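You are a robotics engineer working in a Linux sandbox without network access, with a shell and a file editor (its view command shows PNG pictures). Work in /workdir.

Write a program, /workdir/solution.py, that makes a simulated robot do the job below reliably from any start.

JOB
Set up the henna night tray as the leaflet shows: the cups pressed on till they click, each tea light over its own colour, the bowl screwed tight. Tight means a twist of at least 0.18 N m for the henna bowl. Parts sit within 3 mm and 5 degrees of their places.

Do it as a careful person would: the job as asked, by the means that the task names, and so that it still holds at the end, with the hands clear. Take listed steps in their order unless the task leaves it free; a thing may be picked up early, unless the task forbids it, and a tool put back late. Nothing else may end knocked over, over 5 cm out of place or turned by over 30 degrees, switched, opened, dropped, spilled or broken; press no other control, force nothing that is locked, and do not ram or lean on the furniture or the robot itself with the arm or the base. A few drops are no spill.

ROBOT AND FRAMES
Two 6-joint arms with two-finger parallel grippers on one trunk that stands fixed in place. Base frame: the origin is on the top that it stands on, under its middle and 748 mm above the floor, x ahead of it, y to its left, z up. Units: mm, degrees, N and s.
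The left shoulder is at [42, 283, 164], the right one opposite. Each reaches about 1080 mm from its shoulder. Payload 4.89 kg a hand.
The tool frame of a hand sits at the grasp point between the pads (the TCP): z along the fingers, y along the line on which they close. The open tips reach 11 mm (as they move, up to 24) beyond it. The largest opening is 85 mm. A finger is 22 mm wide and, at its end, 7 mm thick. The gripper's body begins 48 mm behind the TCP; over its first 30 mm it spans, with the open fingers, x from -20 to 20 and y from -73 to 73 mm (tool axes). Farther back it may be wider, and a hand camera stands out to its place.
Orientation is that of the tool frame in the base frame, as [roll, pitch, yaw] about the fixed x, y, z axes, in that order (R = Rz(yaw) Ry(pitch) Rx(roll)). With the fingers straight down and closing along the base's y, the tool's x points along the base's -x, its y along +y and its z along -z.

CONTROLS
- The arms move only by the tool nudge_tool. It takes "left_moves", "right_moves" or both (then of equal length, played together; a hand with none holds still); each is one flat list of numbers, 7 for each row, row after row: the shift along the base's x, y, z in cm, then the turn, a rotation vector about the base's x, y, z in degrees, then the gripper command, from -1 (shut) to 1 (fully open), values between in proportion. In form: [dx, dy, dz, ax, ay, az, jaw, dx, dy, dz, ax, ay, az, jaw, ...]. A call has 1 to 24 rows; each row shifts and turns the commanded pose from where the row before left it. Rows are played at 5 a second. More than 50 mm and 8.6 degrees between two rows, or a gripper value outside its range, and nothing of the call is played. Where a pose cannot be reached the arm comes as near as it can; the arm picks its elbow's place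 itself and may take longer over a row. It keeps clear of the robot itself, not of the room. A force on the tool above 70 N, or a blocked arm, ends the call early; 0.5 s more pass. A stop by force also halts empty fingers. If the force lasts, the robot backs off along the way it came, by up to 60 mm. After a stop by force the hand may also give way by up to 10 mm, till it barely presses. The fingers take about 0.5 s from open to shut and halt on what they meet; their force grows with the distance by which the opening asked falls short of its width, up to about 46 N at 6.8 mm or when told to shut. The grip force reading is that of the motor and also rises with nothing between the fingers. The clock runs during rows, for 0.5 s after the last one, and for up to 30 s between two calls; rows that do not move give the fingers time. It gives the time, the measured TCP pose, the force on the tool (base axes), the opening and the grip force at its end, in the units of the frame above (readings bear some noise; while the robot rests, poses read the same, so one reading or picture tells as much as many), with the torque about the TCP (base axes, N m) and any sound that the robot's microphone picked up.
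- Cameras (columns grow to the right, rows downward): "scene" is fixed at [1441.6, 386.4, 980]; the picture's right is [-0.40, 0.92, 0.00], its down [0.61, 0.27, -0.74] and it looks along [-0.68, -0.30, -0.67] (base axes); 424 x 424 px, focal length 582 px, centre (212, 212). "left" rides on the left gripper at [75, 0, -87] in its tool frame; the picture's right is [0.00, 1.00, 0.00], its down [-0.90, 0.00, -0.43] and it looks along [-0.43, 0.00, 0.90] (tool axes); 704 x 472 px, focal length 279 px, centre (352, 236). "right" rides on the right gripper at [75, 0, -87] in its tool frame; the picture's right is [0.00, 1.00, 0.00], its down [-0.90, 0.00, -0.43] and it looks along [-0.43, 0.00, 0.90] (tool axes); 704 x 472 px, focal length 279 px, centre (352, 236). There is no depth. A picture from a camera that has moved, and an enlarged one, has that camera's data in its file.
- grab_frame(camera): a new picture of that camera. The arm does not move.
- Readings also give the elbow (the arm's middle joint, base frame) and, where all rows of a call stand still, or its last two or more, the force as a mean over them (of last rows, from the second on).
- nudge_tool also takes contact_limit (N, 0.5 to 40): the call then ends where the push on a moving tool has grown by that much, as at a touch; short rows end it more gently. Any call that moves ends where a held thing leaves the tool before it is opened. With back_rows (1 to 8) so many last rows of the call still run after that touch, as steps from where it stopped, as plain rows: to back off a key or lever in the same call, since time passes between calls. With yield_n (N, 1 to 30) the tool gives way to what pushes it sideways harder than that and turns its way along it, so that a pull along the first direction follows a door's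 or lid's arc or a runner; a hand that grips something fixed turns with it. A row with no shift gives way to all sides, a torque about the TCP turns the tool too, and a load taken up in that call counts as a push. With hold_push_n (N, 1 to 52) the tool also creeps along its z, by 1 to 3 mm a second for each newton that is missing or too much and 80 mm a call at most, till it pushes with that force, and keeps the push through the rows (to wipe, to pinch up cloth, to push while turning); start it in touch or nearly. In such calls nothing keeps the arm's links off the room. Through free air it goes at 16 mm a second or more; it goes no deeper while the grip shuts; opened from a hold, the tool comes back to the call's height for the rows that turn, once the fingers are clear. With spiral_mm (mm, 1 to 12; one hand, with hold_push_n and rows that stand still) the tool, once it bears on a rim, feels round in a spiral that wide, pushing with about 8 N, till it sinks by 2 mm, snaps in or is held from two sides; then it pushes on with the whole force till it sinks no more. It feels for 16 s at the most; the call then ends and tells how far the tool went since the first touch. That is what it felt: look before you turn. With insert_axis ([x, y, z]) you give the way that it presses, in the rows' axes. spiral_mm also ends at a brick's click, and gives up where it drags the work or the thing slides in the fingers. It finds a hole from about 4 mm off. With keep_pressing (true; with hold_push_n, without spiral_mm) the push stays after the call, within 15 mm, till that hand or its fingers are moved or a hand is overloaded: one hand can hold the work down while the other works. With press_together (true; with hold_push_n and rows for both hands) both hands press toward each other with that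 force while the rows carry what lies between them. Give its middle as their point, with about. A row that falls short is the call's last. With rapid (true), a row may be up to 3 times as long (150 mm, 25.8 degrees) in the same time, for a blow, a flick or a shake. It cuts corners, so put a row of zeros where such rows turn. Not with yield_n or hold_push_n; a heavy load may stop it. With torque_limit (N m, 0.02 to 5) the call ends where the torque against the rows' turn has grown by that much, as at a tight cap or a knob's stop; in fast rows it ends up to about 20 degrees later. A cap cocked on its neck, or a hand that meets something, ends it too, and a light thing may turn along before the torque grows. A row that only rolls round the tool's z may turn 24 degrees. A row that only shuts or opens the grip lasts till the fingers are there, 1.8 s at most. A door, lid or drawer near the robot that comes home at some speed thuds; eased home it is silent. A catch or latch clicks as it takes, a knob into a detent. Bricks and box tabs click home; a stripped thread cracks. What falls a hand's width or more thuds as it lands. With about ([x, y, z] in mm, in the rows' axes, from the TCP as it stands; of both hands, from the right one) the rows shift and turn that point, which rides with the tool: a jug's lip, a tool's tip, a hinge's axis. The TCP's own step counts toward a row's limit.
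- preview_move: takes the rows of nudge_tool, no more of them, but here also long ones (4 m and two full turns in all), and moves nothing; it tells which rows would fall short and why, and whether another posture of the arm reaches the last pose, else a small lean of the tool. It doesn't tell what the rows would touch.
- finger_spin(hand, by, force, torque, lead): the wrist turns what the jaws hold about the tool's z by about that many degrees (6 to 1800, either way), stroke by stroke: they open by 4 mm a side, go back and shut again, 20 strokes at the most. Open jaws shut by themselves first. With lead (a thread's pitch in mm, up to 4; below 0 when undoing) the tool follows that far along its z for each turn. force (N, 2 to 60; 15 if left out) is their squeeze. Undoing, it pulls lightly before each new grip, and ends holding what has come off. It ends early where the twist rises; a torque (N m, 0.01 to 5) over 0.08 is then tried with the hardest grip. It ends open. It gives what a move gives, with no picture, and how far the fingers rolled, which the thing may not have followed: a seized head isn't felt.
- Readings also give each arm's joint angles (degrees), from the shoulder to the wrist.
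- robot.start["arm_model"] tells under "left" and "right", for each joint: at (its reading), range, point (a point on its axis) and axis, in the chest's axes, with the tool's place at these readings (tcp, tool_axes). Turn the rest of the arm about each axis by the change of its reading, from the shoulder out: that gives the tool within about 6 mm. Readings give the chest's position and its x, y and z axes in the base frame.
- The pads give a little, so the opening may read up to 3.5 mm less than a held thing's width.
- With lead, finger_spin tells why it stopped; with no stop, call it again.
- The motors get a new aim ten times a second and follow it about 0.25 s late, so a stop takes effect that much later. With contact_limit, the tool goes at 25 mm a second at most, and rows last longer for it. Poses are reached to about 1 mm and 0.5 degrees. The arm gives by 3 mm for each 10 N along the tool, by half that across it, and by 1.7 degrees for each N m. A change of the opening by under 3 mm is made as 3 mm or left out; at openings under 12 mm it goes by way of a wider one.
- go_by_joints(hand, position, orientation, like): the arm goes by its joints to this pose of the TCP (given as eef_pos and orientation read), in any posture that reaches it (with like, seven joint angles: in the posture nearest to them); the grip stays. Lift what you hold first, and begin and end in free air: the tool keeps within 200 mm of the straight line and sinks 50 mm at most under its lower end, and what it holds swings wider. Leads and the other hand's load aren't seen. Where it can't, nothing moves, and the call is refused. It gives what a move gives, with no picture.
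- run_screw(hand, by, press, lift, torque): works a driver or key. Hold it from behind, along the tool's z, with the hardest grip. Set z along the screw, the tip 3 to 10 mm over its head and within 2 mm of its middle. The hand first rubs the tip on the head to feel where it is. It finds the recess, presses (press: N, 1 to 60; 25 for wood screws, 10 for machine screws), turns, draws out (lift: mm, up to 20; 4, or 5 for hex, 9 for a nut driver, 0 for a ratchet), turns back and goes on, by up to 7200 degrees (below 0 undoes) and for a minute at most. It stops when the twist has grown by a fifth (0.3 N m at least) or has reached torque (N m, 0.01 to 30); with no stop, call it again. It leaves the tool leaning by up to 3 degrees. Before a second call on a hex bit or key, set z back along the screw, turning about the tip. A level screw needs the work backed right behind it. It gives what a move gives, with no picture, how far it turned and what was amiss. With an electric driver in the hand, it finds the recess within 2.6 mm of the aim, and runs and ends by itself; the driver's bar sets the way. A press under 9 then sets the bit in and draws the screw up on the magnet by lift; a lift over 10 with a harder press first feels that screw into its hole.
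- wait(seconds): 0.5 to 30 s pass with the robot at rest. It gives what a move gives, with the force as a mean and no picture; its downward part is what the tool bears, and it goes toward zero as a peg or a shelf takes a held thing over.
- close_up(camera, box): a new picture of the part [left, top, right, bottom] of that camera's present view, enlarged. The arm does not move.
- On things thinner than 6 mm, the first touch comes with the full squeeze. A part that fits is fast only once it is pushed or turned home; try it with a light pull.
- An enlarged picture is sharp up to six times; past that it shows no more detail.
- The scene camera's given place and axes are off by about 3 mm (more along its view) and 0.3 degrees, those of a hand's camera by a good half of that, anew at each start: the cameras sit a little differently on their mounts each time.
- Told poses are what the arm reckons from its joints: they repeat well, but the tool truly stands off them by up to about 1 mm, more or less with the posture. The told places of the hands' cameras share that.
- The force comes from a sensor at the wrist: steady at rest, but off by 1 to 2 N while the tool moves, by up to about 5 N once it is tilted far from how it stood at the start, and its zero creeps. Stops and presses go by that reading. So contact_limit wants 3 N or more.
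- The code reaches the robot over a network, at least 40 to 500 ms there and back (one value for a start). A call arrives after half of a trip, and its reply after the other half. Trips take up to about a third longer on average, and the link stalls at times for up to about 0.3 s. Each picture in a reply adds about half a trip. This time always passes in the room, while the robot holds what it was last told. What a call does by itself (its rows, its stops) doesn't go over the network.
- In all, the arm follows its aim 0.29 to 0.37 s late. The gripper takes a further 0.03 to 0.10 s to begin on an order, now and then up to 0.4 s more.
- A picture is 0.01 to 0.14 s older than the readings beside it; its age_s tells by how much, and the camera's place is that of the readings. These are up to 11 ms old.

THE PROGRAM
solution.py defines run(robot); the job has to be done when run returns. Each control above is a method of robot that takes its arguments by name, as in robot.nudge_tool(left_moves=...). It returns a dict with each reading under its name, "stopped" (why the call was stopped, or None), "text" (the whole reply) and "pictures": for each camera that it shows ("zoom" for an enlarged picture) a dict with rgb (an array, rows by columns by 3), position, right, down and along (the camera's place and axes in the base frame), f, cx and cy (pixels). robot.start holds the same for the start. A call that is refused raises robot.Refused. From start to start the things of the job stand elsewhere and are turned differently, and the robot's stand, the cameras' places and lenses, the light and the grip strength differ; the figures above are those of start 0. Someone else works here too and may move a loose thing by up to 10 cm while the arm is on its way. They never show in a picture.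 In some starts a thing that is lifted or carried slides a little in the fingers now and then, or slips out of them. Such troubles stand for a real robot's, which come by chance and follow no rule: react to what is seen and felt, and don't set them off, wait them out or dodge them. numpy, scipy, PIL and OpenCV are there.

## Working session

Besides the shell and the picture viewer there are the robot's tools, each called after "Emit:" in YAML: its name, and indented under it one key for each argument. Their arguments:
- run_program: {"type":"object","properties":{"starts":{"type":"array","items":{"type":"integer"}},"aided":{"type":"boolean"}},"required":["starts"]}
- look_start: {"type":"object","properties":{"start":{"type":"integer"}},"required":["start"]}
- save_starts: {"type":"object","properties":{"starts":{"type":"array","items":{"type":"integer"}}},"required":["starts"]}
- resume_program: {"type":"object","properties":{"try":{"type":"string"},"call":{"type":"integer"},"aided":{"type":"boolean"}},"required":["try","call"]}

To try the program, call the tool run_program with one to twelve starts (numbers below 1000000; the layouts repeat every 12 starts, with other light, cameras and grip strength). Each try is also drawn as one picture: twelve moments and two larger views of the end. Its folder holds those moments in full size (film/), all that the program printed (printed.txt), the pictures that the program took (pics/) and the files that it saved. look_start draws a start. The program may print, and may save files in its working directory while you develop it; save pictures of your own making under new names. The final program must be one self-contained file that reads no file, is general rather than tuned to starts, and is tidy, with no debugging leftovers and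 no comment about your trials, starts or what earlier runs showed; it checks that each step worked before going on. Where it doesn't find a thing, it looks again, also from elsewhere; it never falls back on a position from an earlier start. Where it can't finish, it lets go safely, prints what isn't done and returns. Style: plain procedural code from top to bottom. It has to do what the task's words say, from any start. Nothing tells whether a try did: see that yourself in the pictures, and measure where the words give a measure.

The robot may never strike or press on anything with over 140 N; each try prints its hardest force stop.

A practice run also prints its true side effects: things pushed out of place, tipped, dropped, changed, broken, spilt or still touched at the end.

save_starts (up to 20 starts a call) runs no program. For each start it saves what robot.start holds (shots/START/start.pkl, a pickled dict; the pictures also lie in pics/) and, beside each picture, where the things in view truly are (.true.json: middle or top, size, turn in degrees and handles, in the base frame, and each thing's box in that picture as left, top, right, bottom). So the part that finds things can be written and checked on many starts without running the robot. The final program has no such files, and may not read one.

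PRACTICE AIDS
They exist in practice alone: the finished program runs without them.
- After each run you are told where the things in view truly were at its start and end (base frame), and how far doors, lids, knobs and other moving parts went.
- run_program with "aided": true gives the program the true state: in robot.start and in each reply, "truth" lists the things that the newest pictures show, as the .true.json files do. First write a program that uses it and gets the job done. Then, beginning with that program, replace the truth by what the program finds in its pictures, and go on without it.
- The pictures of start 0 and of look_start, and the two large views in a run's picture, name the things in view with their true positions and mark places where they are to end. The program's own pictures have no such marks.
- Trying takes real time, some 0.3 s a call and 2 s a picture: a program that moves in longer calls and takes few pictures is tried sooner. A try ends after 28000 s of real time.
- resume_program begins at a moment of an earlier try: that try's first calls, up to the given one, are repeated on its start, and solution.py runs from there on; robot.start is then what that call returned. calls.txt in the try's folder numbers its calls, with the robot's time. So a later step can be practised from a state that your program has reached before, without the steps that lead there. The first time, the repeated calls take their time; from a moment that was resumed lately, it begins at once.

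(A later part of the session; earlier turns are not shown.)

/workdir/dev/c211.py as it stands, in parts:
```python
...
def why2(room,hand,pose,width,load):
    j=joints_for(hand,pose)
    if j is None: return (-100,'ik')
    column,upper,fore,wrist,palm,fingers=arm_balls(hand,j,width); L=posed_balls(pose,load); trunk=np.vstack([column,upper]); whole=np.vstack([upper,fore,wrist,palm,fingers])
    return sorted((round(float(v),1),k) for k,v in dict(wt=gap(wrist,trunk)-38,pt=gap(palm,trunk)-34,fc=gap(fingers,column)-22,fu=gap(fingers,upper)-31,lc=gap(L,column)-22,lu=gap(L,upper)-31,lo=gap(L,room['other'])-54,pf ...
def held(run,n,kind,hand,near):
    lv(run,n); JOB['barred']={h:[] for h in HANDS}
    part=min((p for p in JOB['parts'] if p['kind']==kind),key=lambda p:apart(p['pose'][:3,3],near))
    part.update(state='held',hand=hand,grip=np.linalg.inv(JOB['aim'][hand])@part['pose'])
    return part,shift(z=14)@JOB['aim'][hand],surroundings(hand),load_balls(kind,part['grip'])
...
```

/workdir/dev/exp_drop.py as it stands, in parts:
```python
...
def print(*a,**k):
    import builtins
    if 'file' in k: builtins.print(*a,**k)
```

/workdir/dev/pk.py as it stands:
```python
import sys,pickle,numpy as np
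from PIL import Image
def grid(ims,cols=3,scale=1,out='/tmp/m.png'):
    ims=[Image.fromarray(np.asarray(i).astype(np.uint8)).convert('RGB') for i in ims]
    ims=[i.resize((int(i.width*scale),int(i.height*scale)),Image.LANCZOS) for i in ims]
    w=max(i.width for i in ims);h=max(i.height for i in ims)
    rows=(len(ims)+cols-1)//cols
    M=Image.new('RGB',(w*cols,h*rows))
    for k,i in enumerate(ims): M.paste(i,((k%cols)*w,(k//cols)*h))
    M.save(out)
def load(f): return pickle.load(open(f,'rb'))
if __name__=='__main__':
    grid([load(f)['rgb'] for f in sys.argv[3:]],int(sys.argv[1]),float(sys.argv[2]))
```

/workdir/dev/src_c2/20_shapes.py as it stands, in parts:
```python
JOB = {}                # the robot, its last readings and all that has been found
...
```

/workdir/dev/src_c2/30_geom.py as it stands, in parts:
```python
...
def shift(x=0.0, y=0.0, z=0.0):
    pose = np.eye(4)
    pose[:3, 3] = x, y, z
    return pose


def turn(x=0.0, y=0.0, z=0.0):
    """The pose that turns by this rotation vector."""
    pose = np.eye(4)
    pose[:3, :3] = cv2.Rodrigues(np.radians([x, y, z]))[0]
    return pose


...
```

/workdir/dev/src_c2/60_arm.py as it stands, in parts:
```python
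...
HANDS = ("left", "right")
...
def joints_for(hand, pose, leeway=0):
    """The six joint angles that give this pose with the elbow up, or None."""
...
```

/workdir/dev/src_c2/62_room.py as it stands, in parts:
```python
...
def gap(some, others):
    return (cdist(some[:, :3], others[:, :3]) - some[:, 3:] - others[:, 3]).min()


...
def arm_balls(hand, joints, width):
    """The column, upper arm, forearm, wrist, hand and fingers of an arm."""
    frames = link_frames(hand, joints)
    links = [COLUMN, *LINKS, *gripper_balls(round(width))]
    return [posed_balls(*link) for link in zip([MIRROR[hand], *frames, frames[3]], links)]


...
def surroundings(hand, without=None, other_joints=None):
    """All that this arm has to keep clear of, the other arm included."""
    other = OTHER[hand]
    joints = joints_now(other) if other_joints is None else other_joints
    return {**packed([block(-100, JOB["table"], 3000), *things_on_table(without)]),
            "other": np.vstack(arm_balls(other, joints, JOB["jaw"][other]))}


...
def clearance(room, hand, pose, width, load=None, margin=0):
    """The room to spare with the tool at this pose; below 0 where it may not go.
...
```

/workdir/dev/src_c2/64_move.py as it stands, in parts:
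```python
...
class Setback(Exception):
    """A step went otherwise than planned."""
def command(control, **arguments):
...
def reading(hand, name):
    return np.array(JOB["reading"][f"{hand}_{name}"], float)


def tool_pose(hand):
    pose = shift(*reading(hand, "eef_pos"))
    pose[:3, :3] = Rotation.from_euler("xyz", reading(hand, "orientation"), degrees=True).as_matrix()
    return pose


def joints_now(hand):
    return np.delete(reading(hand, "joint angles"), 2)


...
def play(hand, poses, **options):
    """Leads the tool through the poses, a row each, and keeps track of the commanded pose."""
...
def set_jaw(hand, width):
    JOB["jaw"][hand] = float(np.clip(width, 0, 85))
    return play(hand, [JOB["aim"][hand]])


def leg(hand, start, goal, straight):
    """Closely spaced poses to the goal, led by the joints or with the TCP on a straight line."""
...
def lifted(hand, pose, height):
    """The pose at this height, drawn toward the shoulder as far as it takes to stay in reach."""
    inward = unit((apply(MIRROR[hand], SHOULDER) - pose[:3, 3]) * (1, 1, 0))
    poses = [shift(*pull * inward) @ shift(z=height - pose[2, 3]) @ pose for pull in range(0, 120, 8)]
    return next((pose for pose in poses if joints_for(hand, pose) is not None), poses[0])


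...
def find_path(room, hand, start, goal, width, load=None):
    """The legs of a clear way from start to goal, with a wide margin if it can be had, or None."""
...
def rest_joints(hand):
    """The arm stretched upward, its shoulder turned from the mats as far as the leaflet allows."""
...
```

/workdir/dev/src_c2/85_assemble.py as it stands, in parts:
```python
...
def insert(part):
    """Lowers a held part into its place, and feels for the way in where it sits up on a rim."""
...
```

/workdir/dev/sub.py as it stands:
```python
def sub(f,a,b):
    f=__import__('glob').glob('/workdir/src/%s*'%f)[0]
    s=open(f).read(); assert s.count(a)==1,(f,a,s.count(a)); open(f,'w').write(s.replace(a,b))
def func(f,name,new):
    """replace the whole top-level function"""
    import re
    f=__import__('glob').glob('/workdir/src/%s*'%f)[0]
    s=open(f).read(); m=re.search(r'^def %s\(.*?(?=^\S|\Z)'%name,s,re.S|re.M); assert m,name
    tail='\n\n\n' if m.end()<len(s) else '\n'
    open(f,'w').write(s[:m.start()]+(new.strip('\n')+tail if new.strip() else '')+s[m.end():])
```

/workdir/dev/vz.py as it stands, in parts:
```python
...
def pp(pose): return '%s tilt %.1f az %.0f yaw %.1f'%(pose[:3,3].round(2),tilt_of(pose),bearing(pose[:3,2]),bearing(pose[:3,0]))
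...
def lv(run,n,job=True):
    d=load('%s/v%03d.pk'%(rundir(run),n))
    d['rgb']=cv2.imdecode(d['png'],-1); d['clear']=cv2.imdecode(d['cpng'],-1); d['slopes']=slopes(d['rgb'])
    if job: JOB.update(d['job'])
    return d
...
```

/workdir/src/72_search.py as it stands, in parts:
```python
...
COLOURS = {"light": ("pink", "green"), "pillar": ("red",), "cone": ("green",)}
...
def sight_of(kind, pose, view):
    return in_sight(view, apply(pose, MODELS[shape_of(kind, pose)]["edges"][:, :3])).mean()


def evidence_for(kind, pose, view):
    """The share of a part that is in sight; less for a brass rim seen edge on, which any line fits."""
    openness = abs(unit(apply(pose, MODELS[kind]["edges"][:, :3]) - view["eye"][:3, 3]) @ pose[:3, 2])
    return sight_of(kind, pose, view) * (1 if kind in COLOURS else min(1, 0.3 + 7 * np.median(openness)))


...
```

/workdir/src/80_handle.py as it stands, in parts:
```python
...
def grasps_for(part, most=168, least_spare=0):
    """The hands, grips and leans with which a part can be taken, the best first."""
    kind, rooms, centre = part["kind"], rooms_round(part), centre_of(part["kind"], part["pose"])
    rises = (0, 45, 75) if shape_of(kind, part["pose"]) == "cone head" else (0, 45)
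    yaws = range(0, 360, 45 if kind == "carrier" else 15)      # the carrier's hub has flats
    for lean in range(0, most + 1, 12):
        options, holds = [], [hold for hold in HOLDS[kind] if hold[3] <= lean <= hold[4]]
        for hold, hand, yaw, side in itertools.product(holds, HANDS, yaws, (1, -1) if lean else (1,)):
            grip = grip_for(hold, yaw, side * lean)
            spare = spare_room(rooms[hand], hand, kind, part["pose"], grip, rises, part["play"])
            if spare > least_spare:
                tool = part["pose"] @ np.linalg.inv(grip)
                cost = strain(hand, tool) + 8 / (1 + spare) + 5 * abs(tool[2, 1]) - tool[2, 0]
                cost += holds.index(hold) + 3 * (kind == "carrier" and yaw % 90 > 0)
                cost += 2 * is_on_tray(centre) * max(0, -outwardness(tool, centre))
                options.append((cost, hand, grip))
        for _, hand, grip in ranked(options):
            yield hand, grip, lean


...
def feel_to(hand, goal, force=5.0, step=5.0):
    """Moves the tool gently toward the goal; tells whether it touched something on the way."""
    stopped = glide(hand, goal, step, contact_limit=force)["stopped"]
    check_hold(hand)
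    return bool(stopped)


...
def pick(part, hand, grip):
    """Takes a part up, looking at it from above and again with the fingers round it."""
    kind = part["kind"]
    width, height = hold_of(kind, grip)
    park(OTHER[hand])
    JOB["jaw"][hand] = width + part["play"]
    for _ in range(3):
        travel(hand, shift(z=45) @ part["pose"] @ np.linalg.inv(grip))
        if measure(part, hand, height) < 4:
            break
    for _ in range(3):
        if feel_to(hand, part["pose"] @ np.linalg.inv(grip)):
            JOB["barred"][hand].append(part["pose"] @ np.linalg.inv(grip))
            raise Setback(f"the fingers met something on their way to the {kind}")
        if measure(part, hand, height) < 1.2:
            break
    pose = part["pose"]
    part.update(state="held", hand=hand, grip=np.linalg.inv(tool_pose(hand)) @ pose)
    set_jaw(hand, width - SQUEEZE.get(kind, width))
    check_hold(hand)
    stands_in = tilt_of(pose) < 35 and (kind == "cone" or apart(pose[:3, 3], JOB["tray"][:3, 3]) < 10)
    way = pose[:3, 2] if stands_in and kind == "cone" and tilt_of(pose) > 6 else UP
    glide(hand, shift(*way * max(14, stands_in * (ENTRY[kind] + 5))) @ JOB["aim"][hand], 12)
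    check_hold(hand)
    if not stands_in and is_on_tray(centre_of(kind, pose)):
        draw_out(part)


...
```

```bash
cd /workdir; sed -n 160,184p runs/044_start211/log.txt | cut -c1-330; cat > /tmp/t.py <<'EOF'
import sys; sys.path.insert(0,'dev')
from c211 import *
part,start,room,load=held((44,'211'),39,'cup','left',(85,-274))
print(joints_now('right'),rest_joints('right'))
A=arm_balls('left',joints_for('left',start),48); B=arm_balls('right',joints_now('right'),0)
print(np.array([[gap(a,b) for b in B] for a in A]).round())
part,start,room,load=held((44,'210'),72,'bowl','right',(328,418))
goal=shift(472.5,302,29)@turn(z=165)@np.linalg.inv(part['grip'])
for h in (150,200,250):
  print(h,[ (p[:3,3].round().tolist(),why2(room,'right',p,54,load)[0]) for p in leg('right',lifted('right',start,h),lifted('right',goal,h),True)[::2]])
print([why2(room,'right',shift(z=z)@start,54,load)[0] for z in range(0,100,8)])
print([why2(room,'right',shift(z=z)@goal,54,load)[0] for z in range(0,200,15)])
print(find_path(room,'right',start,goal,54,load) is not None)
EOF
./py /tmp/t.py
```

```text
[104 v34 269s r394] > let_go (left, set)
[105 v34 271s r396]    . nudge_ l 1  [348.0, -55.4, 32.7] [-180.0, -0.2, -177.1] F [-0.5, 0.0, 0.7] Mz 0.0 w 66.7 0.0 
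[106 v34 273s r398]    . nudge_ l 4  [347.7, -54.6, 72.9] [-180.0, -0.2, -177.1] F [-0.4, 0.1, -0.5] Mz -0.01 w 66.7 0.1 
[107 v35 273s r399] = measure_tray (v35) -> None borne 0.87 [341.9, 42.8, -2.7] t0.0/76 y48.2
[107 v35 273s r399] SEAT True cup [-0.41  0.02  0.66] 0.0 0.92
[107 v35 273s r399] > press_cup (<cup  set [347.5, -55.4, -2.0] t0.0/76 y123.2>)
[108 v35 275s r401]    . nudge_ l 1  [347.7, -54.6, 72.7] [-179.6, 0.0, -177.1] F [-0.1, -0.2, -0.2] Mz -0.01 w 0.0 32.9 
[109 v35 277s r403]    . nudge_ l 7 {'contact_limit': 5.0} [347.1, -55.3, 39.8] [-179.7, 0.0, -177.1] F [-0.3, 0.5, 0.3] Mz 0.01 w 0.0 33.1 
[110 v35 280s r407]    . nudge_ l 6  [347.5, -55.3, 39.0] [-179.7, 0.0, -177.1] F [-3.6, 4.2, 18.2] Mz 0.01 w 0.0 30.9 
[111 v35 281s r410]    . nudge_ l 3  [347.6, -55.3, 38.9] [-179.7, 0.0, -177.1] F [-5.8, 6.5, 28.2] Mz 0.0 w 0.0 31.4 
[112 v35 283s r413]    . nudge_ l 3  [347.4, -55.1, 38.1] [-179.7, 0.0, -177.1] F [-7.5, 8.5, 35.2] Mz 0.01 w 0.0 31.2 ['heard: snap']
[113 v35 286s r417]    . nudge_ l 10  [347.4, -55.3, 61.2] [-179.6, 0.0, -177.1] F [-0.6, 0.2, -0.2] Mz -0.02 w 0.0 33.3 
[113 v35 286s r417] CHECKPOINT 3 call 113
[113 v35 286s r417] > seek (cup)
[113 v35 286s r417] = choose_grasp ((<cup  loose [79.5, -280.3, -2.4] t19.8/51 y55.0>), [69.3, -69.3, 0.0] t0.0/0 y0.0) -> (<cup  loose [79.5, -280.3, -2.4] t19.8/51 y55.0>, left, [0.0, -0.0, 34.0] t180.0/90 y-0.0, None)  
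[113 v35 286s r417] > pick (<cup  loose [79.5, -280.3, -2.4] t19.8/51 y55.0>, left, [0.0, -0.0, 34.0] t180.0/90 y-0.0)
[114 v35 292s r423]    . nudge_ l 24  [86.7, -270.7, 74.7] [-178.5, 19.8, 55.2] F [0.3, -0.8, 1.7] Mz -0.01 w 66.5 0.0 
[115 v36 292s r425] = measure (<cup  loose [78.0, -279.1, -5.3] t17.3/33 y56.4>, left, 19) -> 2.83 borne 0.48 
[116 v36 296s r428]    . nudge_ l 10 {'contact_limit': 5.0} [86.8, -272.5, 27.1] [-173.6, 16.0, 56.7] F [0.1, -0.7, 1.6] Mz -0.01 w 66.5 0.1 
[117 v37 296s r430] = measure (<cup  loose [83.5, -276.1, -1.5] t5.2/45 y55.6>, left, 19) -> 5.10 borne 0.53 
[118 v37 300s r433]    . nudge_ l 3 {'contact_limit': 5.0} [85.9, -273.6, 32.6] [-179.1, 5.1, 55.7] F [-0.1, 0.0, 0.3] Mz -0.01 w 66.5 0.1 
[119 v38 300s r434] = measure (<cup  loose [85.2, -274.5, -0.0] t0.0/62 y55.6>, left, 19) -> 1.65 borne 0.93 
[120 v38 302s r436]    . nudge_ l 1 {'contact_limit': 5.0} [85.3, -273.7, 34.6] [-179.8, 0.2, 55.7] F [-0.1, -0.2, -0.1] Mz -0.02 w 66.5 0.1 
[121 v39 302s r437] = measure (<cup  loose [85.2, -274.2, -0.0] t0.0/63 y55.6>, left, 19) -> 0.30 borne 0.94 
[122 v39 304s r440]    . nudge_ l 1  [85.2, -273.7, 35.0] [-179.8, 0.2, 55.7] F [-0.3, 0.1, -0.2] Mz -0.01 w 48.3 40.7 
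[ 96.4 -10.   30.1  19.8  90.    0.1] [ 96.4 -10.   30.   20.   90.    0. ]
[[712. 715. 883. 954. 841. 811.]
 [550. 540. 552. 546. 441. 422.]
 [219. 222. 373. 509. 404. 387.]
 [ 88.  91. 267. 582. 435. 387.]
 [ 21.  24. 269. 584. 438. 390.]
 [ 55.  80. 463. 810. 655. 599.]]
150 [([308.0, 413.0, 150.0], (25.2, 'load')), ([327.0, 400.0, 150.0], (7.7, 'load')), ([346.0, 387.0, 150.0], (-2.9, 'load')), ([365.0, 374.0, 150.0], (-17.7, 'load')), ([385.0, 361.0, 150.0], (-15.4, 'load')), ([404.0, 348.0, 150.0], (-11.5, 'load')), ([423.0, 336.0, 150.0], (-10.9, 'load')), ([442.0, 323.0, 150.0], (-1.6, 'load')), ([462.0, 310.0, 150.0], (12.9, 'load')), ([481.0, 297.0, 150.0], (15.7, 'up'))]
200 [([308.0, 413.0, 200.0], (50.6, 'load')), ([327.0, 400.0, 200.0], (37.6, 'load')), ([346.0, 387.0, 200.0], (29.1, 'load')), ([365.0, 374.0, 200.0], (23.1, 'load')), ([385.0, 361.0, 200.0], (19.9, 'load')), ([404.0, 348.0, 200.0], (20.2, 'load')), ([423.0, 336.0, 200.0], (20.2, 'up')), ([442.0, 323.0, 200.0], (14.1, 'up')), ([462.0, 310.0, 200.0], (13.4, 'up')), ([481.0, 297.0, 200.0], (17.5, 'up'))]
250 [([308.0, 413.0, 250.0], (66.6, 'mast')), ([327.0, 400.0, 250.0], (69.6, 'pf')), ([346.0, 387.0, 250.0], (66.8, 'up')), ([365.0, 374.0, 250.0], (48.2, 'up')), ([385.0, 361.0, 250.0], -100), ([404.0, 348.0, 250.0], -100), ([423.0, 336.0, 250.0], -100), ([442.0, 323.0, 250.0], -100), ([462.0, 310.0, 250.0], -100), ([481.0, 297.0, 250.0], (13.0, 'up'))]
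[(3.6, 'load'), (11.6, 'load'), (19.4, 'load'), (23.7, 'oth'), (25.5, 'oth'), (27.5, 'oth'), (29.4, 'oth'), (31.5, 'oth'), (32.7, 'load'), (32.6, 'load'), (32.6, 'load'), (32.6, 'load'), (33.5, 'load')]
[(5.9, 'up'), (8.0, 'up'), (10.1, 'up'), (12.0, 'up'), (13.7, 'up'), (15.1, 'up'), (16.3, 'up'), (17.1, 'up'), (17.5, 'up'), (17.5, 'up'), (16.8, 'up'), (15.5, 'up'), (13.3, 'up'), -100]
True
```

```bash
cd /workdir; cat > /tmp/e.py <<'EOF'
import sys; sys.path.insert(0,'dev')
from sub import *
sub('80','''        if feel_to(hand, part["pose"] @ np.linalg.inv(grip)):
            JOB["barred"][hand].append(part["pose"] @ np.linalg.inv(grip))
''','''        tool = part["pose"] @ np.linalg.inv(grip)
        if clearance(surroundings(hand, part), hand, tool, JOB["jaw"][hand]) < -10:
            raise Setback(f"the {kind} lies otherwise than its grasp was planned for")
        if feel_to(hand, tool):
            JOB["barred"][hand].append(tool)
''')
EOF
./py /tmp/e.py; ./mk && ./lint; cat > /tmp/t.py <<'EOF'
import sys; sys.path.insert(0,'dev')
from vz import *
import re,os
# evidence of all accepted parts in logged runs, at the views that found them
low=0;n=0
for d in sorted(glob.glob('runs/0[2-4]*_start*')):
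    if not os.path.exists(d+'/log.txt') or not glob.glob(d+'/v*.pk'): continue
    run=(int(d[5:8]),d.split('start')[1])
    for l in open(d+'/log.txt'):
        if '= take_stock' not in l: continue
        trip=[tuple(map(int,t)) for t in re.findall(r'\(v(\d+), v(\d+), v(\d+)\)',l)]
        if not trip: continue
        try:
            before=load('%s/v%03d.pk'%(d,trip[-1][2]))['job']['parts']; after=load('%s/v%03d.pk'%(d,trip[-1][2]+1))['job']['parts']
        except Exception: continue
        new=[p for p in after if p['kind'] not in COLOURS and p['state']=='loose' and not any(np.allclose(p['pose'],q['pose']) for q in before)]
        if not new: continue
        try: V=[[lv(run,k,False) for k in t] for t in trip]
        except Exception: continue
        for p in new:
            e=max(sum(evidence_for(p['kind'],p['pose'],v) for v in vs) for vs in V); s=max(sum(sight_of(p['kind'],p['pose'],v) for v in vs) for vs in V); n+=1
            if e<1.5 and e<s-.05: print(d,p['kind'],pp(p['pose']),round(e,2),round(s,2),round(p.get('merit',0),2))
print(n)
EOF
timeout 550 ./py /tmp/t.py
```

```text
2122 solution.py
runs/028_start102 bowl [697.32 164.93   8.15] tilt 47.8 az 4 yaw 21.4 0.65 1.93 1.05
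runs/033_start85 bowl [597.2  481.32  11.86] tilt 61.3 az 72 yaw 83.6 1.38 1.43 0.99
697
```

```bash
cd /workdir; cp solution.py dev/final_d.py; rm -rf dev/src_d; cp -r src dev/src_d; grep -c "dev hooks" solution.py
```

```text
0
```

Emit:
run_program:
  starts: [216,217,218,219,220,221,222,223,224,225,226,227]

```text
start 216: the simulator could not run this start; take another

start 217: the program ran to its end; ended at 838 s after 366 calls; force stops 0; side effects: none; picture: runs/051_start217/film.png
truly, at the start (base frame, mm): henna tray middle [463.0, 58.0, 39.0], turned 89.0 degrees; turned pillar middle [493.0, 428.0, 32.0], turned 88.0 degrees; cone carrier middle [558.0, 310.0, 10.0], turned 118.0 degrees; domed lid middle [586.0, -155.0, 20.0], turned 89.0 degrees; bridal henna cone middle [407.0, 277.0, 61.0], turned 88.0 degrees; tea light middle [458.0, -232.0, 9.0], turned 89.0 degrees; bridal henna cone middle [409.0, 327.0, 61.0], turned 88.0 degrees; tea light middle [547.0, -346.0, 9.0], turned -152.0 degrees; bridal henna cone middle [411.0, 377.0, 61.0], turned 88.0 degrees; tea light middle [602.0, -237.0, 9.0], turned 154.0 degrees; bridal henna cone middle [413.0, 427.0, 61.0], turned 88.0 degrees; tea light middle [514.0, -175.0, 9.0], turned 174.0 degrees; henna bowl middle [603.0, 496.0, 15.0], turned 175.0 degrees; candle cup middle [379.0, -333.0, 13.0], turned -1.0 degrees; candle cup middle [365.0, -221.0, 13.0], turned 107.0 degrees; candle cup middle [283.0, -160.0, 5.0], turned 65.0 degrees
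truly, at the end (base frame, mm): henna tray middle [460.0, 58.0, 39.0], turned 89.0 degrees; turned pillar middle [460.0, 58.0, 28.0], turned 41.0 degrees; cone carrier middle [460.0, 58.0, 68.0], turned 90.0 degrees; domed lid middle [460.0, 59.0, 130.0], turned 119.0 degrees; bridal henna cone middle [458.0, 5.0, 58.0], turned -106.0 degrees; tea light middle [528.0, -12.0, 22.0], turned 134.0 degrees; bridal henna cone middle [512.0, 58.0, 58.0], turned 178.0 degrees; tea light middle [390.0, -11.0, 22.0], turned 178.0 degrees; bridal henna cone middle [459.0, 109.0, 58.0], turned 88.0 degrees; tea light middle [391.0, 128.0, 22.0], turned 124.0 degrees; bridal henna cone middle [408.0, 58.0, 58.0], turned 104.0 degrees; tea light middle [530.0, 126.0, 22.0], turned -97.0 degrees; henna bowl middle [460.0, 58.0, 97.0], turned 87.0 degrees; candle cup middle [390.0, -11.0, 10.0], turned 14.0 degrees; candle cup middle [529.0, -12.0, 10.0], turned -149.0 degrees; candle cup middle [530.0, 127.0, 10.0], turned 9.0 degrees

start 218: the program ran to its end; ended at 866 s after 367 calls; force stops 0; side effects: none; picture: runs/051_start218/film.png
truly, at the start (base frame, mm): henna tray middle [362.0, -28.0, 39.0], turned 139.0 degrees; turned pillar middle [103.0, 259.0, 31.0], turned -47.0 degrees; cone carrier middle [222.0, 206.0, 9.0], turned 170.0 degrees; domed lid middle [571.0, -87.0, 19.0], turned -96.0 degrees; bridal henna cone middle [157.0, 66.0, 60.0], turned 140.0 degrees; tea light middle [589.0, -202.0, 8.0], turned 140.0 degrees; bridal henna cone middle [118.0, 98.0, 60.0], turned 140.0 degrees; tea light middle [744.0, -190.0, 8.0], turned 38.0 degrees; bridal henna cone middle [80.0, 130.0, 60.0], turned 140.0 degrees; tea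 light middle [673.0, -72.0, 8.0], turned -33.0 degrees; bridal henna cone middle [42.0, 162.0, 60.0], turned 140.0 degrees; tea light middle [529.0, -153.0, 8.0], turned 140.0 degrees; henna bowl middle [173.0, 319.0, 20.0], turned 50.0 degrees; candle cup middle [617.0, -351.0, 12.0], turned 127.0 degrees; candle cup middle [539.0, -262.0, 12.0], turned 50.0 degrees; candle cup middle [479.0, -213.0, 12.0], turned 50.0 degrees
truly, at the end (base frame, mm): henna tray middle [361.0, -29.0, 39.0], turned 139.0 degrees; turned pillar middle [360.0, -29.0, 28.0], turned -78.0 degrees; cone carrier middle [361.0, -30.0, 68.0], turned 139.0 degrees; domed lid middle [361.0, -29.0, 130.0], turned -77.0 degrees; bridal henna cone middle [401.0, -64.0, 57.0], turned 144.0 degrees; tea light middle [263.0, -36.0, 21.0], turned -95.0 degrees; bridal henna cone middle [395.0, 8.0, 57.0], turned -141.0 degrees; tea light middle [367.0, -127.0, 21.0], turned 87.0 degrees; bridal henna cone middle [321.0, 6.0, 57.0], turned 129.0 degrees; tea light middle [458.0, -23.0, 21.0], turned 61.0 degrees; bridal henna cone middle [325.0, -70.0, 57.0], turned -172.0 degrees; tea light middle [354.0, 69.0, 21.0], turned 69.0 degrees; henna bowl middle [361.0, -29.0, 97.0], turned -11.0 degrees; candle cup middle [367.0, -127.0, 9.0], turned 56.0 degrees; candle cup middle [354.0, 69.0, 9.0], turned 100.0 degrees; candle cup middle [458.0, -22.0, 9.0], turned 53.0 degrees

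start 219: the program ran to its end; ended at 887 s after 355 calls; force stops 0; side effects: none; picture: runs/051_start219/film.png
truly, at the start (base frame, mm): henna tray middle [484.0, 24.0, 39.0], turned 90.0 degrees; turned pillar middle [479.0, 399.0, 31.0], turned 88.0 degrees; cone carrier middle [545.0, 281.0, 9.0], turned 118.0 degrees; domed lid middle [583.0, -172.0, 19.0], turned -76.0 degrees; bridal henna cone middle [394.0, 247.0, 60.0], turned 88.0 degrees; tea light middle [535.0, -251.0, 8.0], turned -89.0 degrees; bridal henna cone middle [396.0, 297.0, 60.0], turned 88.0 degrees; tea light middle [603.0, -357.0, 8.0], turned 46.0 degrees; bridal henna cone middle [397.0, 347.0, 60.0], turned 88.0 degrees; tea light middle [592.0, -280.0, 8.0], turned -33.0 degrees; bridal henna cone middle [399.0, 397.0, 60.0], turned 88.0 degrees; tea light middle [459.0, -182.0, 8.0], turned 88.0 degrees; henna bowl middle [604.0, 389.0, 20.0], turned -2.0 degrees; candle cup middle [376.0, -335.0, 12.0], turned -2.0 degrees; candle cup middle [364.0, -259.0, 12.0], turned -120.0 degrees; candle cup middle [341.0, -183.0, 12.0], turned 84.0 degrees
truly, at the end (base frame, mm): henna tray middle [483.0, 25.0, 39.0], turned 90.0 degrees; turned pillar middle [483.0, 26.0, 28.0], turned 37.0 degrees; cone carrier middle [483.0, 25.0, 68.0], turned 90.0 degrees; domed lid middle [484.0, 25.0, 130.0], turned -61.0 degrees; bridal henna cone middle [483.0, -28.0, 57.0], turned 103.0 degrees; tea light middle [552.0, -44.0, 21.0], turned 32.0 degrees; bridal henna cone middle [534.0, 25.0, 57.0], turned -167.0 degrees; tea light middle [413.0, -43.0, 21.0], turned 46.0 degrees; bridal henna cone middle [484.0, 77.0, 57.0], turned 88.0 degrees; tea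 light middle [413.0, 94.0, 21.0], turned 12.0 degrees; bridal henna cone middle [432.0, 26.0, 57.0], turned 133.0 degrees; tea light middle [552.0, 95.0, 21.0], turned 88.0 degrees; henna bowl middle [483.0, 25.0, 97.0], turned -72.0 degrees; candle cup middle [414.0, 95.0, 9.0], turned 44.0 degrees; candle cup middle [552.0, 95.0, 9.0], turned -135.0 degrees; candle cup middle [552.0, -44.0, 9.0], turned -171.0 degrees
Setback: the cup is no longer where it was.

start 220: the program ran to its end; ended at 991 s after 442 calls; force stops 0; side effects: none; picture: runs/051_start220/film.png
truly, at the start (base frame, mm): henna tray middle [358.0, 28.0, 40.0], turned 47.0 degrees; turned pillar middle [612.0, 297.0, 32.0], turned 47.0 degrees; cone carrier middle [586.0, 165.0, 10.0], turned 77.0 degrees; domed lid middle [308.0, -208.0, 20.0], turned 49.0 degrees; bridal henna cone middle [448.0, 237.0, 61.0], turned 47.0 degrees; tea light middle [161.0, -183.0, 9.0], turned 49.0 degrees; bridal henna cone middle [482.0, 274.0, 61.0], turned 47.0 degrees; tea light middle [209.0, -346.0, 9.0], turned -115.0 degrees; bridal henna cone middle [516.0, 311.0, 61.0], turned 47.0 degrees; tea light middle [238.0, -250.0, 9.0], turned 49.0 degrees; bridal henna cone middle [550.0, 348.0, 61.0], turned 47.0 degrees; tea light middle [212.0, -125.0, 9.0], turned 49.0 degrees; henna bowl middle [763.0, 250.0, 15.0], turned -178.0 degrees; candle cup middle [30.0, -179.0, 13.0], turned -166.0 degrees; candle cup middle [115.0, -140.0, 13.0], turned 66.0 degrees; candle cup middle [137.0, -45.0, 13.0], turned 63.0 degrees
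truly, at the end (base frame, mm): henna tray middle [357.0, 27.0, 40.0], turned 48.0 degrees; turned pillar middle [356.0, 27.0, 29.0], turned 9.0 degrees; cone carrier middle [357.0, 27.0, 69.0], turned 48.0 degrees; domed lid middle [357.0, 26.0, 131.0], turned 67.0 degrees; bridal henna cone middle [390.0, 66.0, 58.0], turned -117.0 degrees; tea light middle [351.0, 126.0, 22.0], turned 172.0 degrees; bridal henna cone middle [318.0, 63.0, 58.0], turned 109.0 degrees; tea light middle [454.0, 33.0, 22.0], turned -82.0 degrees; bridal henna cone middle [321.0, -12.0, 58.0], turned 46.0 degrees; tea light middle [363.0, -71.0, 22.0], turned 157.0 degrees; bridal henna cone middle [394.0, -8.0, 58.0], turned 99.0 degrees; tea light middle [260.0, 21.0, 22.0], turned -8.0 degrees; henna bowl middle [357.0, 27.0, 98.0], turned -134.0 degrees; candle cup middle [455.0, 33.0, 10.0], turned 138.0 degrees; candle cup middle [259.0, 21.0, 10.0], turned 50.0 degrees; candle cup middle [351.0, 125.0, 10.0], turned 66.0 degrees
Setback: the cup is no longer where it was.
Setback: the left hand did not arrive (stopped in row 5 (left hand): the held thing left the tool; the commanded pose is now the measured one).
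Setback: the left hand did not arrive (stopped in row 5 (left hand): the held thing left the tool; the commanded pose is now the measured one).
Setback: the left hand did not arrive (stopped in row 10 (left hand): the held thing left the tool; the commanded pose is now the measured one).
Setback: no clear way for the right hand.

start 221: the program ran to its end; ended at 713 s after 321 calls; force stops 0; side effects: none; picture: runs/051_start221/film.png
truly, at the start (base frame, mm): henna tray middle [368.0, 48.0, 40.0], turned 39.0 degrees; turned pillar middle [677.0, 248.0, 32.0], turned 37.0 degrees; cone carrier middle [629.0, 122.0, 10.0], turned 67.0 degrees; domed lid middle [302.0, -186.0, 20.0], turned 138.0 degrees; bridal henna cone middle [506.0, 217.0, 61.0], turned 37.0 degrees; tea light middle [152.0, -136.0, 9.0], turned 67.0 degrees; bridal henna cone middle [545.0, 248.0, 61.0], turned 37.0 degrees; tea light middle [188.0, -301.0, 9.0], turned -90.0 degrees; bridal henna cone middle [585.0, 278.0, 61.0], turned 37.0 degrees; tea light middle [227.0, -226.0, 9.0], turned 35.0 degrees; bridal henna cone middle [625.0, 308.0, 61.0], turned 37.0 degrees; tea light middle [240.0, -140.0, 9.0], turned -78.0 degrees; henna bowl middle [749.0, 146.0, 21.0], turned -53.0 degrees; candle cup middle [52.0, -146.0, 13.0], turned 53.0 degrees; candle cup middle [99.0, -93.0, 13.0], turned -51.0 degrees; candle cup middle [193.0, -36.0, 13.0], turned -72.0 degrees
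truly, at the end (base frame, mm): henna tray middle [365.0, 46.0, 40.0], turned 38.0 degrees; turned pillar middle [365.0, 46.0, 29.0], turned 2.0 degrees; cone carrier middle [365.0, 46.0, 69.0], turned 39.0 degrees; domed lid middle [366.0, 46.0, 131.0], turned 162.0 degrees; bridal henna cone middle [406.0, 79.0, 58.0], turned -134.0 degrees; tea light middle [376.0, 144.0, 23.0], turned 46.0 degrees; bridal henna cone middle [335.0, 86.0, 58.0], turned 106.0 degrees; tea light middle [462.0, 35.0, 23.0], turned -97.0 degrees; bridal henna cone middle [325.0, 15.0, 58.0], turned 58.0 degrees; tea light middle [353.0, -51.0, 23.0], turned 149.0 degrees; bridal henna cone middle [398.0, 7.0, 58.0], turned 91.0 degrees; tea light middle [268.0, 58.0, 23.0], turned -130.0 degrees; henna bowl middle [365.0, 46.0, 98.0], turned -62.0 degrees; candle cup middle [354.0, -51.0, 11.0], turned -177.0 degrees; candle cup middle [268.0, 57.0, 11.0], turned -58.0 degrees; candle cup middle [376.0, 144.0, 11.0], turned -79.0 degrees

start 222: the program ran to its end; ended at 845 s after 357 calls; force stops 0; side effects: none; picture: runs/051_start222/film.png
truly, at the start (base frame, mm): henna tray middle [502.0, 59.0, 38.0], turned 97.0 degrees; turned pillar middle [468.0, 419.0, 30.0], turned 94.0 degrees; cone carrier middle [608.0, 304.0, 8.0], turned 178.0 degrees; domed lid middle [638.0, -137.0, 18.0], turned -145.0 degrees; bridal henna cone middle [399.0, 259.0, 59.0], turned 94.0 degrees; tea light middle [531.0, -235.0, 7.0], turned -20.0 degrees; bridal henna cone middle [395.0, 309.0, 59.0], turned 94.0 degrees; tea light middle [464.0, -237.0, 7.0], turned -59.0 degrees; bridal henna cone middle [392.0, 359.0, 59.0], turned 94.0 degrees; tea light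 middle [606.0, -234.0, 7.0], turned 94.0 degrees; bridal henna cone middle [389.0, 408.0, 59.0], turned 94.0 degrees; tea light middle [520.0, -168.0, 7.0], turned -49.0 degrees; henna bowl middle [311.0, 420.0, 14.0], turned 35.0 degrees; candle cup middle [431.0, -323.0, 11.0], turned 4.0 degrees; candle cup middle [392.0, -251.0, 11.0], turned -180.0 degrees; candle cup middle [366.0, -174.0, 8.0], turned -25.0 degrees
truly, at the end (base frame, mm): henna tray middle [500.0, 60.0, 38.0], turned 97.0 degrees; turned pillar middle [501.0, 60.0, 27.0], turned 56.0 degrees; cone carrier middle [501.0, 59.0, 67.0], turned -173.0 degrees; domed lid middle [501.0, 61.0, 129.0], turned -123.0 degrees; bridal henna cone middle [507.0, 8.0, 56.0], turned 115.0 degrees; tea light middle [423.0, 120.0, 21.0], turned -59.0 degrees; bridal henna cone middle [551.0, 65.0, 56.0], turned -169.0 degrees; tea light middle [440.0, -17.0, 21.0], turned -113.0 degrees; bridal henna cone middle [494.0, 110.0, 56.0], turned 101.0 degrees; tea light middle [577.0, 0.0, 21.0], turned -155.0 degrees; bridal henna cone middle [448.0, 54.0, 56.0], turned 131.0 degrees; tea light middle [561.0, 137.0, 21.0], turned 33.0 degrees; henna bowl middle [500.0, 60.0, 96.0], turned -24.0 degrees; candle cup middle [423.0, 120.0, 9.0], turned 55.0 degrees; candle cup middle [561.0, 137.0, 9.0], turned -82.0 degrees; candle cup middle [578.0, -1.0, 9.0], turned 25.0 degrees

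start 223: the program ran to its end; ended at 905 s after 393 calls; force stops 0; side effects: none; picture: runs/051_start223/film.png
truly, at the start (base frame, mm): henna tray middle [341.0, 43.0, 39.0], turned 48.0 degrees; turned pillar middle [603.0, 307.0, 31.0], turned 48.0 degrees; cone carrier middle [631.0, 148.0, 9.0], turned 159.0 degrees; domed lid middle [302.0, -182.0, 19.0], turned -114.0 degrees; bridal henna cone middle [440.0, 244.0, 60.0], turned 48.0 degrees; tea light middle [173.0, -229.0, 8.0], turned 150.0 degrees; bridal henna cone middle [474.0, 281.0, 60.0], turned 48.0 degrees; tea light middle [186.0, -362.0, 8.0], turned -58.0 degrees; bridal henna cone middle [507.0, 319.0, 60.0], turned 48.0 degrees; tea light middle [264.0, -257.0, 8.0], turned -160.0 degrees; bridal henna cone middle [540.0, 356.0, 60.0], turned 48.0 degrees; tea light middle [229.0, -146.0, 8.0], turned 23.0 degrees; henna bowl middle [697.0, 266.0, 20.0], turned 55.0 degrees; candle cup middle [49.0, -189.0, 12.0], turned -42.0 degrees; candle cup middle [68.0, -103.0, 12.0], turned 128.0 degrees; candle cup middle [124.0, -20.0, 9.0], turned -149.0 degrees
truly, at the end (base frame, mm): henna tray middle [340.0, 42.0, 39.0], turned 48.0 degrees; turned pillar middle [340.0, 42.0, 28.0], turned 66.0 degrees; cone carrier middle [340.0, 42.0, 68.0], turned 138.0 degrees; domed lid middle [340.0, 42.0, 130.0], turned -96.0 degrees; bridal henna cone middle [376.0, 82.0, 57.0], turned -128.0 degrees; tea light middle [344.0, -56.0, 21.0], turned 138.0 degrees; bridal henna cone middle [302.0, 76.0, 57.0], turned 111.0 degrees; tea light middle [437.0, 48.0, 21.0], turned 5.0 degrees; bridal henna cone middle [307.0, 5.0, 57.0], turned 96.0 degrees; tea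 light middle [334.0, 140.0, 21.0], turned -171.0 degrees; bridal henna cone middle [378.0, 9.0, 57.0], turned 97.0 degrees; tea light middle [241.0, 37.0, 21.0], turned -34.0 degrees; henna bowl middle [340.0, 42.0, 97.0], turned 53.0 degrees; candle cup middle [345.0, -56.0, 9.0], turned 81.0 degrees; candle cup middle [242.0, 37.0, 9.0], turned 132.0 degrees; candle cup middle [334.0, 140.0, 9.0], turned 169.0 degrees
Setback: the light is no longer where it was.

start 224: the simulator could not run this start; take another

start 225: the program ran to its end; ended at 885 s after 387 calls; force stops 0; side effects: none; picture: runs/051_start225/film.png
truly, at the start (base frame, mm): henna tray middle [384.0, 23.0, 43.0], turned 44.0 degrees; turned pillar middle [653.0, 253.0, 35.0], turned 67.0 degrees; cone carrier middle [618.0, 122.0, 13.0], turned -29.0 degrees; domed lid middle [292.0, -212.0, 23.0], turned 36.0 degrees; bridal henna cone middle [467.0, 239.0, 64.0], turned 45.0 degrees; tea light middle [176.0, -169.0, 12.0], turned 3.0 degrees; bridal henna cone middle [502.0, 274.0, 64.0], turned 45.0 degrees; tea light middle [121.0, -308.0, 12.0], turned 139.0 degrees; bridal henna cone middle [538.0, 309.0, 64.0], turned 45.0 degrees; tea light middle [209.0, -218.0, 12.0], turned 119.0 degrees; bridal henna cone middle [573.0, 344.0, 64.0], turned 45.0 degrees; tea light middle [280.0, -134.0, 12.0], turned -70.0 degrees; henna bowl middle [747.0, 188.0, 24.0], turned 51.0 degrees; candle cup middle [45.0, -139.0, 16.0], turned -54.0 degrees; candle cup middle [108.0, -93.0, 16.0], turned -54.0 degrees; candle cup middle [165.0, -19.0, 16.0], turned -50.0 degrees
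truly, at the end (base frame, mm): henna tray middle [383.0, 21.0, 43.0], turned 46.0 degrees; turned pillar middle [383.0, 20.0, 32.0], turned 38.0 degrees; cone carrier middle [383.0, 20.0, 72.0], turned -44.0 degrees; domed lid middle [382.0, 20.0, 134.0], turned 53.0 degrees; bridal henna cone middle [419.0, 57.0, 61.0], turned -134.0 degrees; tea light middle [381.0, 119.0, 25.0], turned 109.0 degrees; bridal henna cone middle [346.0, 55.0, 61.0], turned -44.0 degrees; tea light middle [480.0, 23.0, 25.0], turned -130.0 degrees; bridal henna cone middle [347.0, -15.0, 61.0], turned 46.0 degrees; tea light middle [384.0, -78.0, 25.0], turned -135.0 degrees; bridal henna cone middle [419.0, -15.0, 61.0], turned 80.0 degrees; tea light middle [285.0, 19.0, 25.0], turned -129.0 degrees; henna bowl middle [383.0, 21.0, 101.0], turned 110.0 degrees; candle cup middle [481.0, 22.0, 13.0], turned -112.0 degrees; candle cup middle [285.0, 19.0, 13.0], turned -52.0 degrees; candle cup middle [381.0, 118.0, 13.0], turned -124.0 degrees
Setback: the cup is no longer where it was.
Setback: the left hand did not arrive (stopped in row 12 (left hand): the held thing left the tool; the commanded pose is now the measured one).
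Setback: the right hand did not arrive (stopped in row 6 (right hand): the held thing left the tool; the commanded pose is now the measured one).

start 226: the program ran to its end; ended at 748 s after 335 calls; force stops 0; side effects: none; picture: runs/051_start226/film.png
truly, at the start (base frame, mm): henna tray middle [531.0, -22.0, 40.0], turned 86.0 degrees; turned pillar middle [544.0, 341.0, 32.0], turned 86.0 degrees; cone carrier middle [605.0, 221.0, 10.0], turned 116.0 degrees; domed lid middle [604.0, -216.0, 20.0], turned 78.0 degrees; bridal henna cone middle [452.0, 192.0, 61.0], turned 86.0 degrees; tea light middle [504.0, -306.0, 9.0], turned -128.0 degrees; bridal henna cone middle [456.0, 242.0, 61.0], turned 86.0 degrees; tea light middle [597.0, -413.0, 9.0], turned 26.0 degrees; bridal henna cone middle [460.0, 292.0, 61.0], turned 86.0 degrees; tea light middle [627.0, -333.0, 9.0], turned -57.0 degrees; bridal henna cone middle [464.0, 342.0, 61.0], turned 86.0 degrees; tea light middle [522.0, -224.0, 9.0], turned 29.0 degrees; henna bowl middle [714.0, 388.0, 16.0], turned -43.0 degrees; candle cup middle [402.0, -388.0, 13.0], turned -4.0 degrees; candle cup middle [408.0, -311.0, 13.0], turned -4.0 degrees; candle cup middle [354.0, -233.0, 9.0], turned -163.0 degrees
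truly, at the end (base frame, mm): henna tray middle [530.0, -21.0, 40.0], turned 85.0 degrees; turned pillar middle [529.0, -21.0, 29.0], turned 47.0 degrees; cone carrier middle [530.0, -21.0, 69.0], turned 85.0 degrees; domed lid middle [530.0, -21.0, 131.0], turned 102.0 degrees; bridal henna cone middle [534.0, 31.0, 58.0], turned 66.0 degrees; tea light middle [466.0, 53.0, 23.0], turned -12.0 degrees; bridal henna cone middle [478.0, -16.0, 58.0], turned 156.0 degrees; tea light middle [604.0, 43.0, 23.0], turned -8.0 degrees; bridal henna cone middle [526.0, -74.0, 58.0], turned 96.0 degrees; tea light middle [592.0, -96.0, 23.0], turned 59.0 degrees; bridal henna cone middle [582.0, -25.0, 58.0], turned 171.0 degrees; tea light middle [455.0, -85.0, 23.0], turned -36.0 degrees; henna bowl middle [530.0, -21.0, 98.0], turned -144.0 degrees; candle cup middle [604.0, 42.0, 11.0], turned -58.0 degrees; candle cup middle [455.0, -85.0, 11.0], turned 81.0 degrees; candle cup middle [466.0, 53.0, 11.0], turned -113.0 degrees

start 227: the program ran to its end; ended at 994 s after 392 calls; force stops 0; side effects: none; picture: runs/051_start227/film.png
truly, at the start (base frame, mm): henna tray middle [351.0, -63.0, 44.0], turned 134.0 degrees; turned pillar middle [74.0, 191.0, 36.0], turned 138.0 degrees; cone carrier middle [206.0, 167.0, 14.0], turned 168.0 degrees; domed lid middle [589.0, -89.0, 24.0], turned -129.0 degrees; bridal henna cone middle [136.0, 28.0, 65.0], turned 138.0 degrees; tea light middle [575.0, -254.0, 13.0], turned -14.0 degrees; bridal henna cone middle [99.0, 62.0, 65.0], turned 138.0 degrees; tea light middle [735.0, -223.0, 13.0], turned 46.0 degrees; bridal henna cone middle [61.0, 95.0, 65.0], turned 138.0 degrees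; tea light middle [637.0, -155.0, 13.0], turned -112.0 degrees; bridal henna cone middle [24.0, 128.0, 65.0], turned 138.0 degrees; tea light middle [491.0, -185.0, 13.0], turned -40.0 degrees; henna bowl middle [160.0, 281.0, 25.0], turned 48.0 degrees; candle cup middle [575.0, -390.0, 17.0], turned 25.0 degrees; candle cup middle [500.0, -320.0, 17.0], turned 123.0 degrees; candle cup middle [408.0, -294.0, 15.0], turned 7.0 degrees
truly, at the end (base frame, mm): henna tray middle [351.0, -63.0, 44.0], turned 134.0 degrees; turned pillar middle [350.0, -63.0, 33.0], turned 96.0 degrees; cone carrier middle [351.0, -63.0, 73.0], turned 134.0 degrees; domed lid middle [351.0, -62.0, 135.0], turned -99.0 degrees; bridal henna cone middle [386.0, -99.0, 62.0], turned 138.0 degrees; tea light middle [253.0, -61.0, 27.0], turned 120.0 degrees; bridal henna cone middle [386.0, -27.0, 62.0], turned -118.0 degrees; tea light middle [349.0, -162.0, 27.0], turned 90.0 degrees; bridal henna cone middle [315.0, -27.0, 62.0], turned 122.0 degrees; tea light middle [448.0, -64.0, 27.0], turned 142.0 degrees; bridal henna cone middle [314.0, -98.0, 62.0], turned -178.0 degrees; tea light middle [352.0, 35.0, 27.0], turned -56.0 degrees; henna bowl middle [351.0, -63.0, 102.0], turned -7.0 degrees; candle cup middle [349.0, -161.0, 15.0], turned 101.0 degrees; candle cup middle [352.0, 35.0, 15.0], turned 62.0 degrees; candle cup middle [449.0, -65.0, 15.0], turned 165.0 degrees
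Setback: the right hand did not arrive (stopped in row 5 (right hand): the held thing left the tool; the commanded pose is now the measured one).
```

View /workdir/runs/051_start220/film.png

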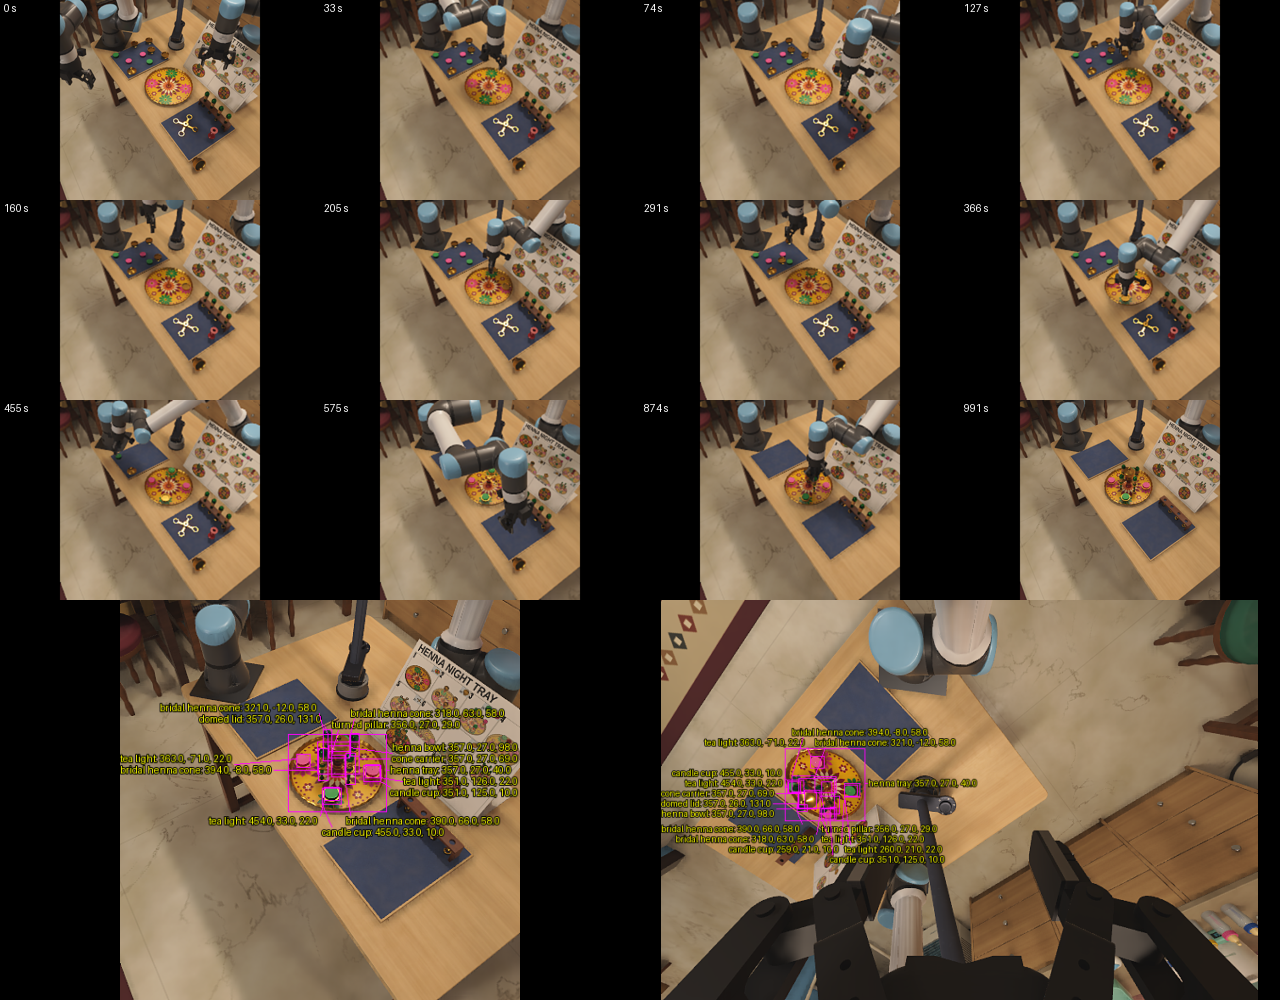

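```bash
cd /workdir; for f in runs/051_*/calls.txt; do awk -v f=$f '/finger_spin/{printf "%s [%s] %.1f | ", (n++?"":f), $1, $2-p; k=0; on=1; next} on&&/close_up/{if(k>3){printf "nudges after look: %d (last call %s)", k, q; on=0}; k=0} /nudge/{k++} {p=$2;q=$1} END{print ""}' $f; done; ls runs/051_start220/film
```

```text
runs/051_start217/calls.txt [255] 65.1 |  [258] 41.8 | nudges after look: 12 (last call 273)
runs/051_start218/calls.txt [270] 62.5 |  [273] 38.4 | nudges after look: 8 (last call 284)
runs/051_start219/calls.txt [252] 65.5 |  [255] 40.3 | nudges after look: 10 (last call 268)
runs/051_start220/calls.txt [331] 65.1 |  [334] 39.6 | nudges after look: 10 (last call 347)
runs/051_start221/calls.txt [234] 66.1 |  [237] 38.2 | nudges after look: 9 (last call 249)
runs/051_start222/calls.txt [256] 64.6 |  [259] 40.0 | nudges after look: 11 (last call 273)
runs/051_start223/calls.txt [292] 65.9 |  [295] 39.1 | nudges after look: 12 (last call 310)
runs/051_start225/calls.txt [285] 63.5 |  [288] 38.0 | nudges after look: 10 (last call 301)
runs/051_start226/calls.txt [234] 63.9 |  [237] 39.1 | nudges after look: 9 (last call 249)
runs/051_start227/calls.txt [288] 64.5 |  [291] 39.9 | nudges after look: 14 (last call 308)
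00_0s.png
01_33s.png
02_74s.png
03_127s.png
04_160s.png
05_205s.png
06_291s.png
07_366s.png
08_455s.png
09_575s.png
10_874s.png
11_991s.png
```

```bash
cd /workdir; cat > dev/exp_spin.py <<'EOF'

def run(robot):
    JOB.update(robot=robot, reading=robot.start, parts=[], jaw=dict.fromkeys(HANDS, 73.0))
    JOB["aim"] = {hand: tool_pose(hand) for hand in HANDS}
    hand=min(HANDS,key=lambda h: JOB["aim"][h][2,3])
    def show(n=0):
        m=[reading(hand,"moment")[2]]
        for _ in range(n):
            command("wait",seconds=0.5); m.append(reading(hand,"moment")[2])
        print(reading(hand,"orientation")[2],np.round(m,2),reading(hand,"width"),reading(hand,"finger_force"))
    show()
    set_jaw(hand, 52.5); show(2)
    for k in range(8):
        play(hand,[JOB["aim"][hand] @ turn(z=-1.5)]); show(1)
    set_jaw(hand,73); show()
EOF
./mk dev/exp_spin.py
```

```text
2137 solution.py
```

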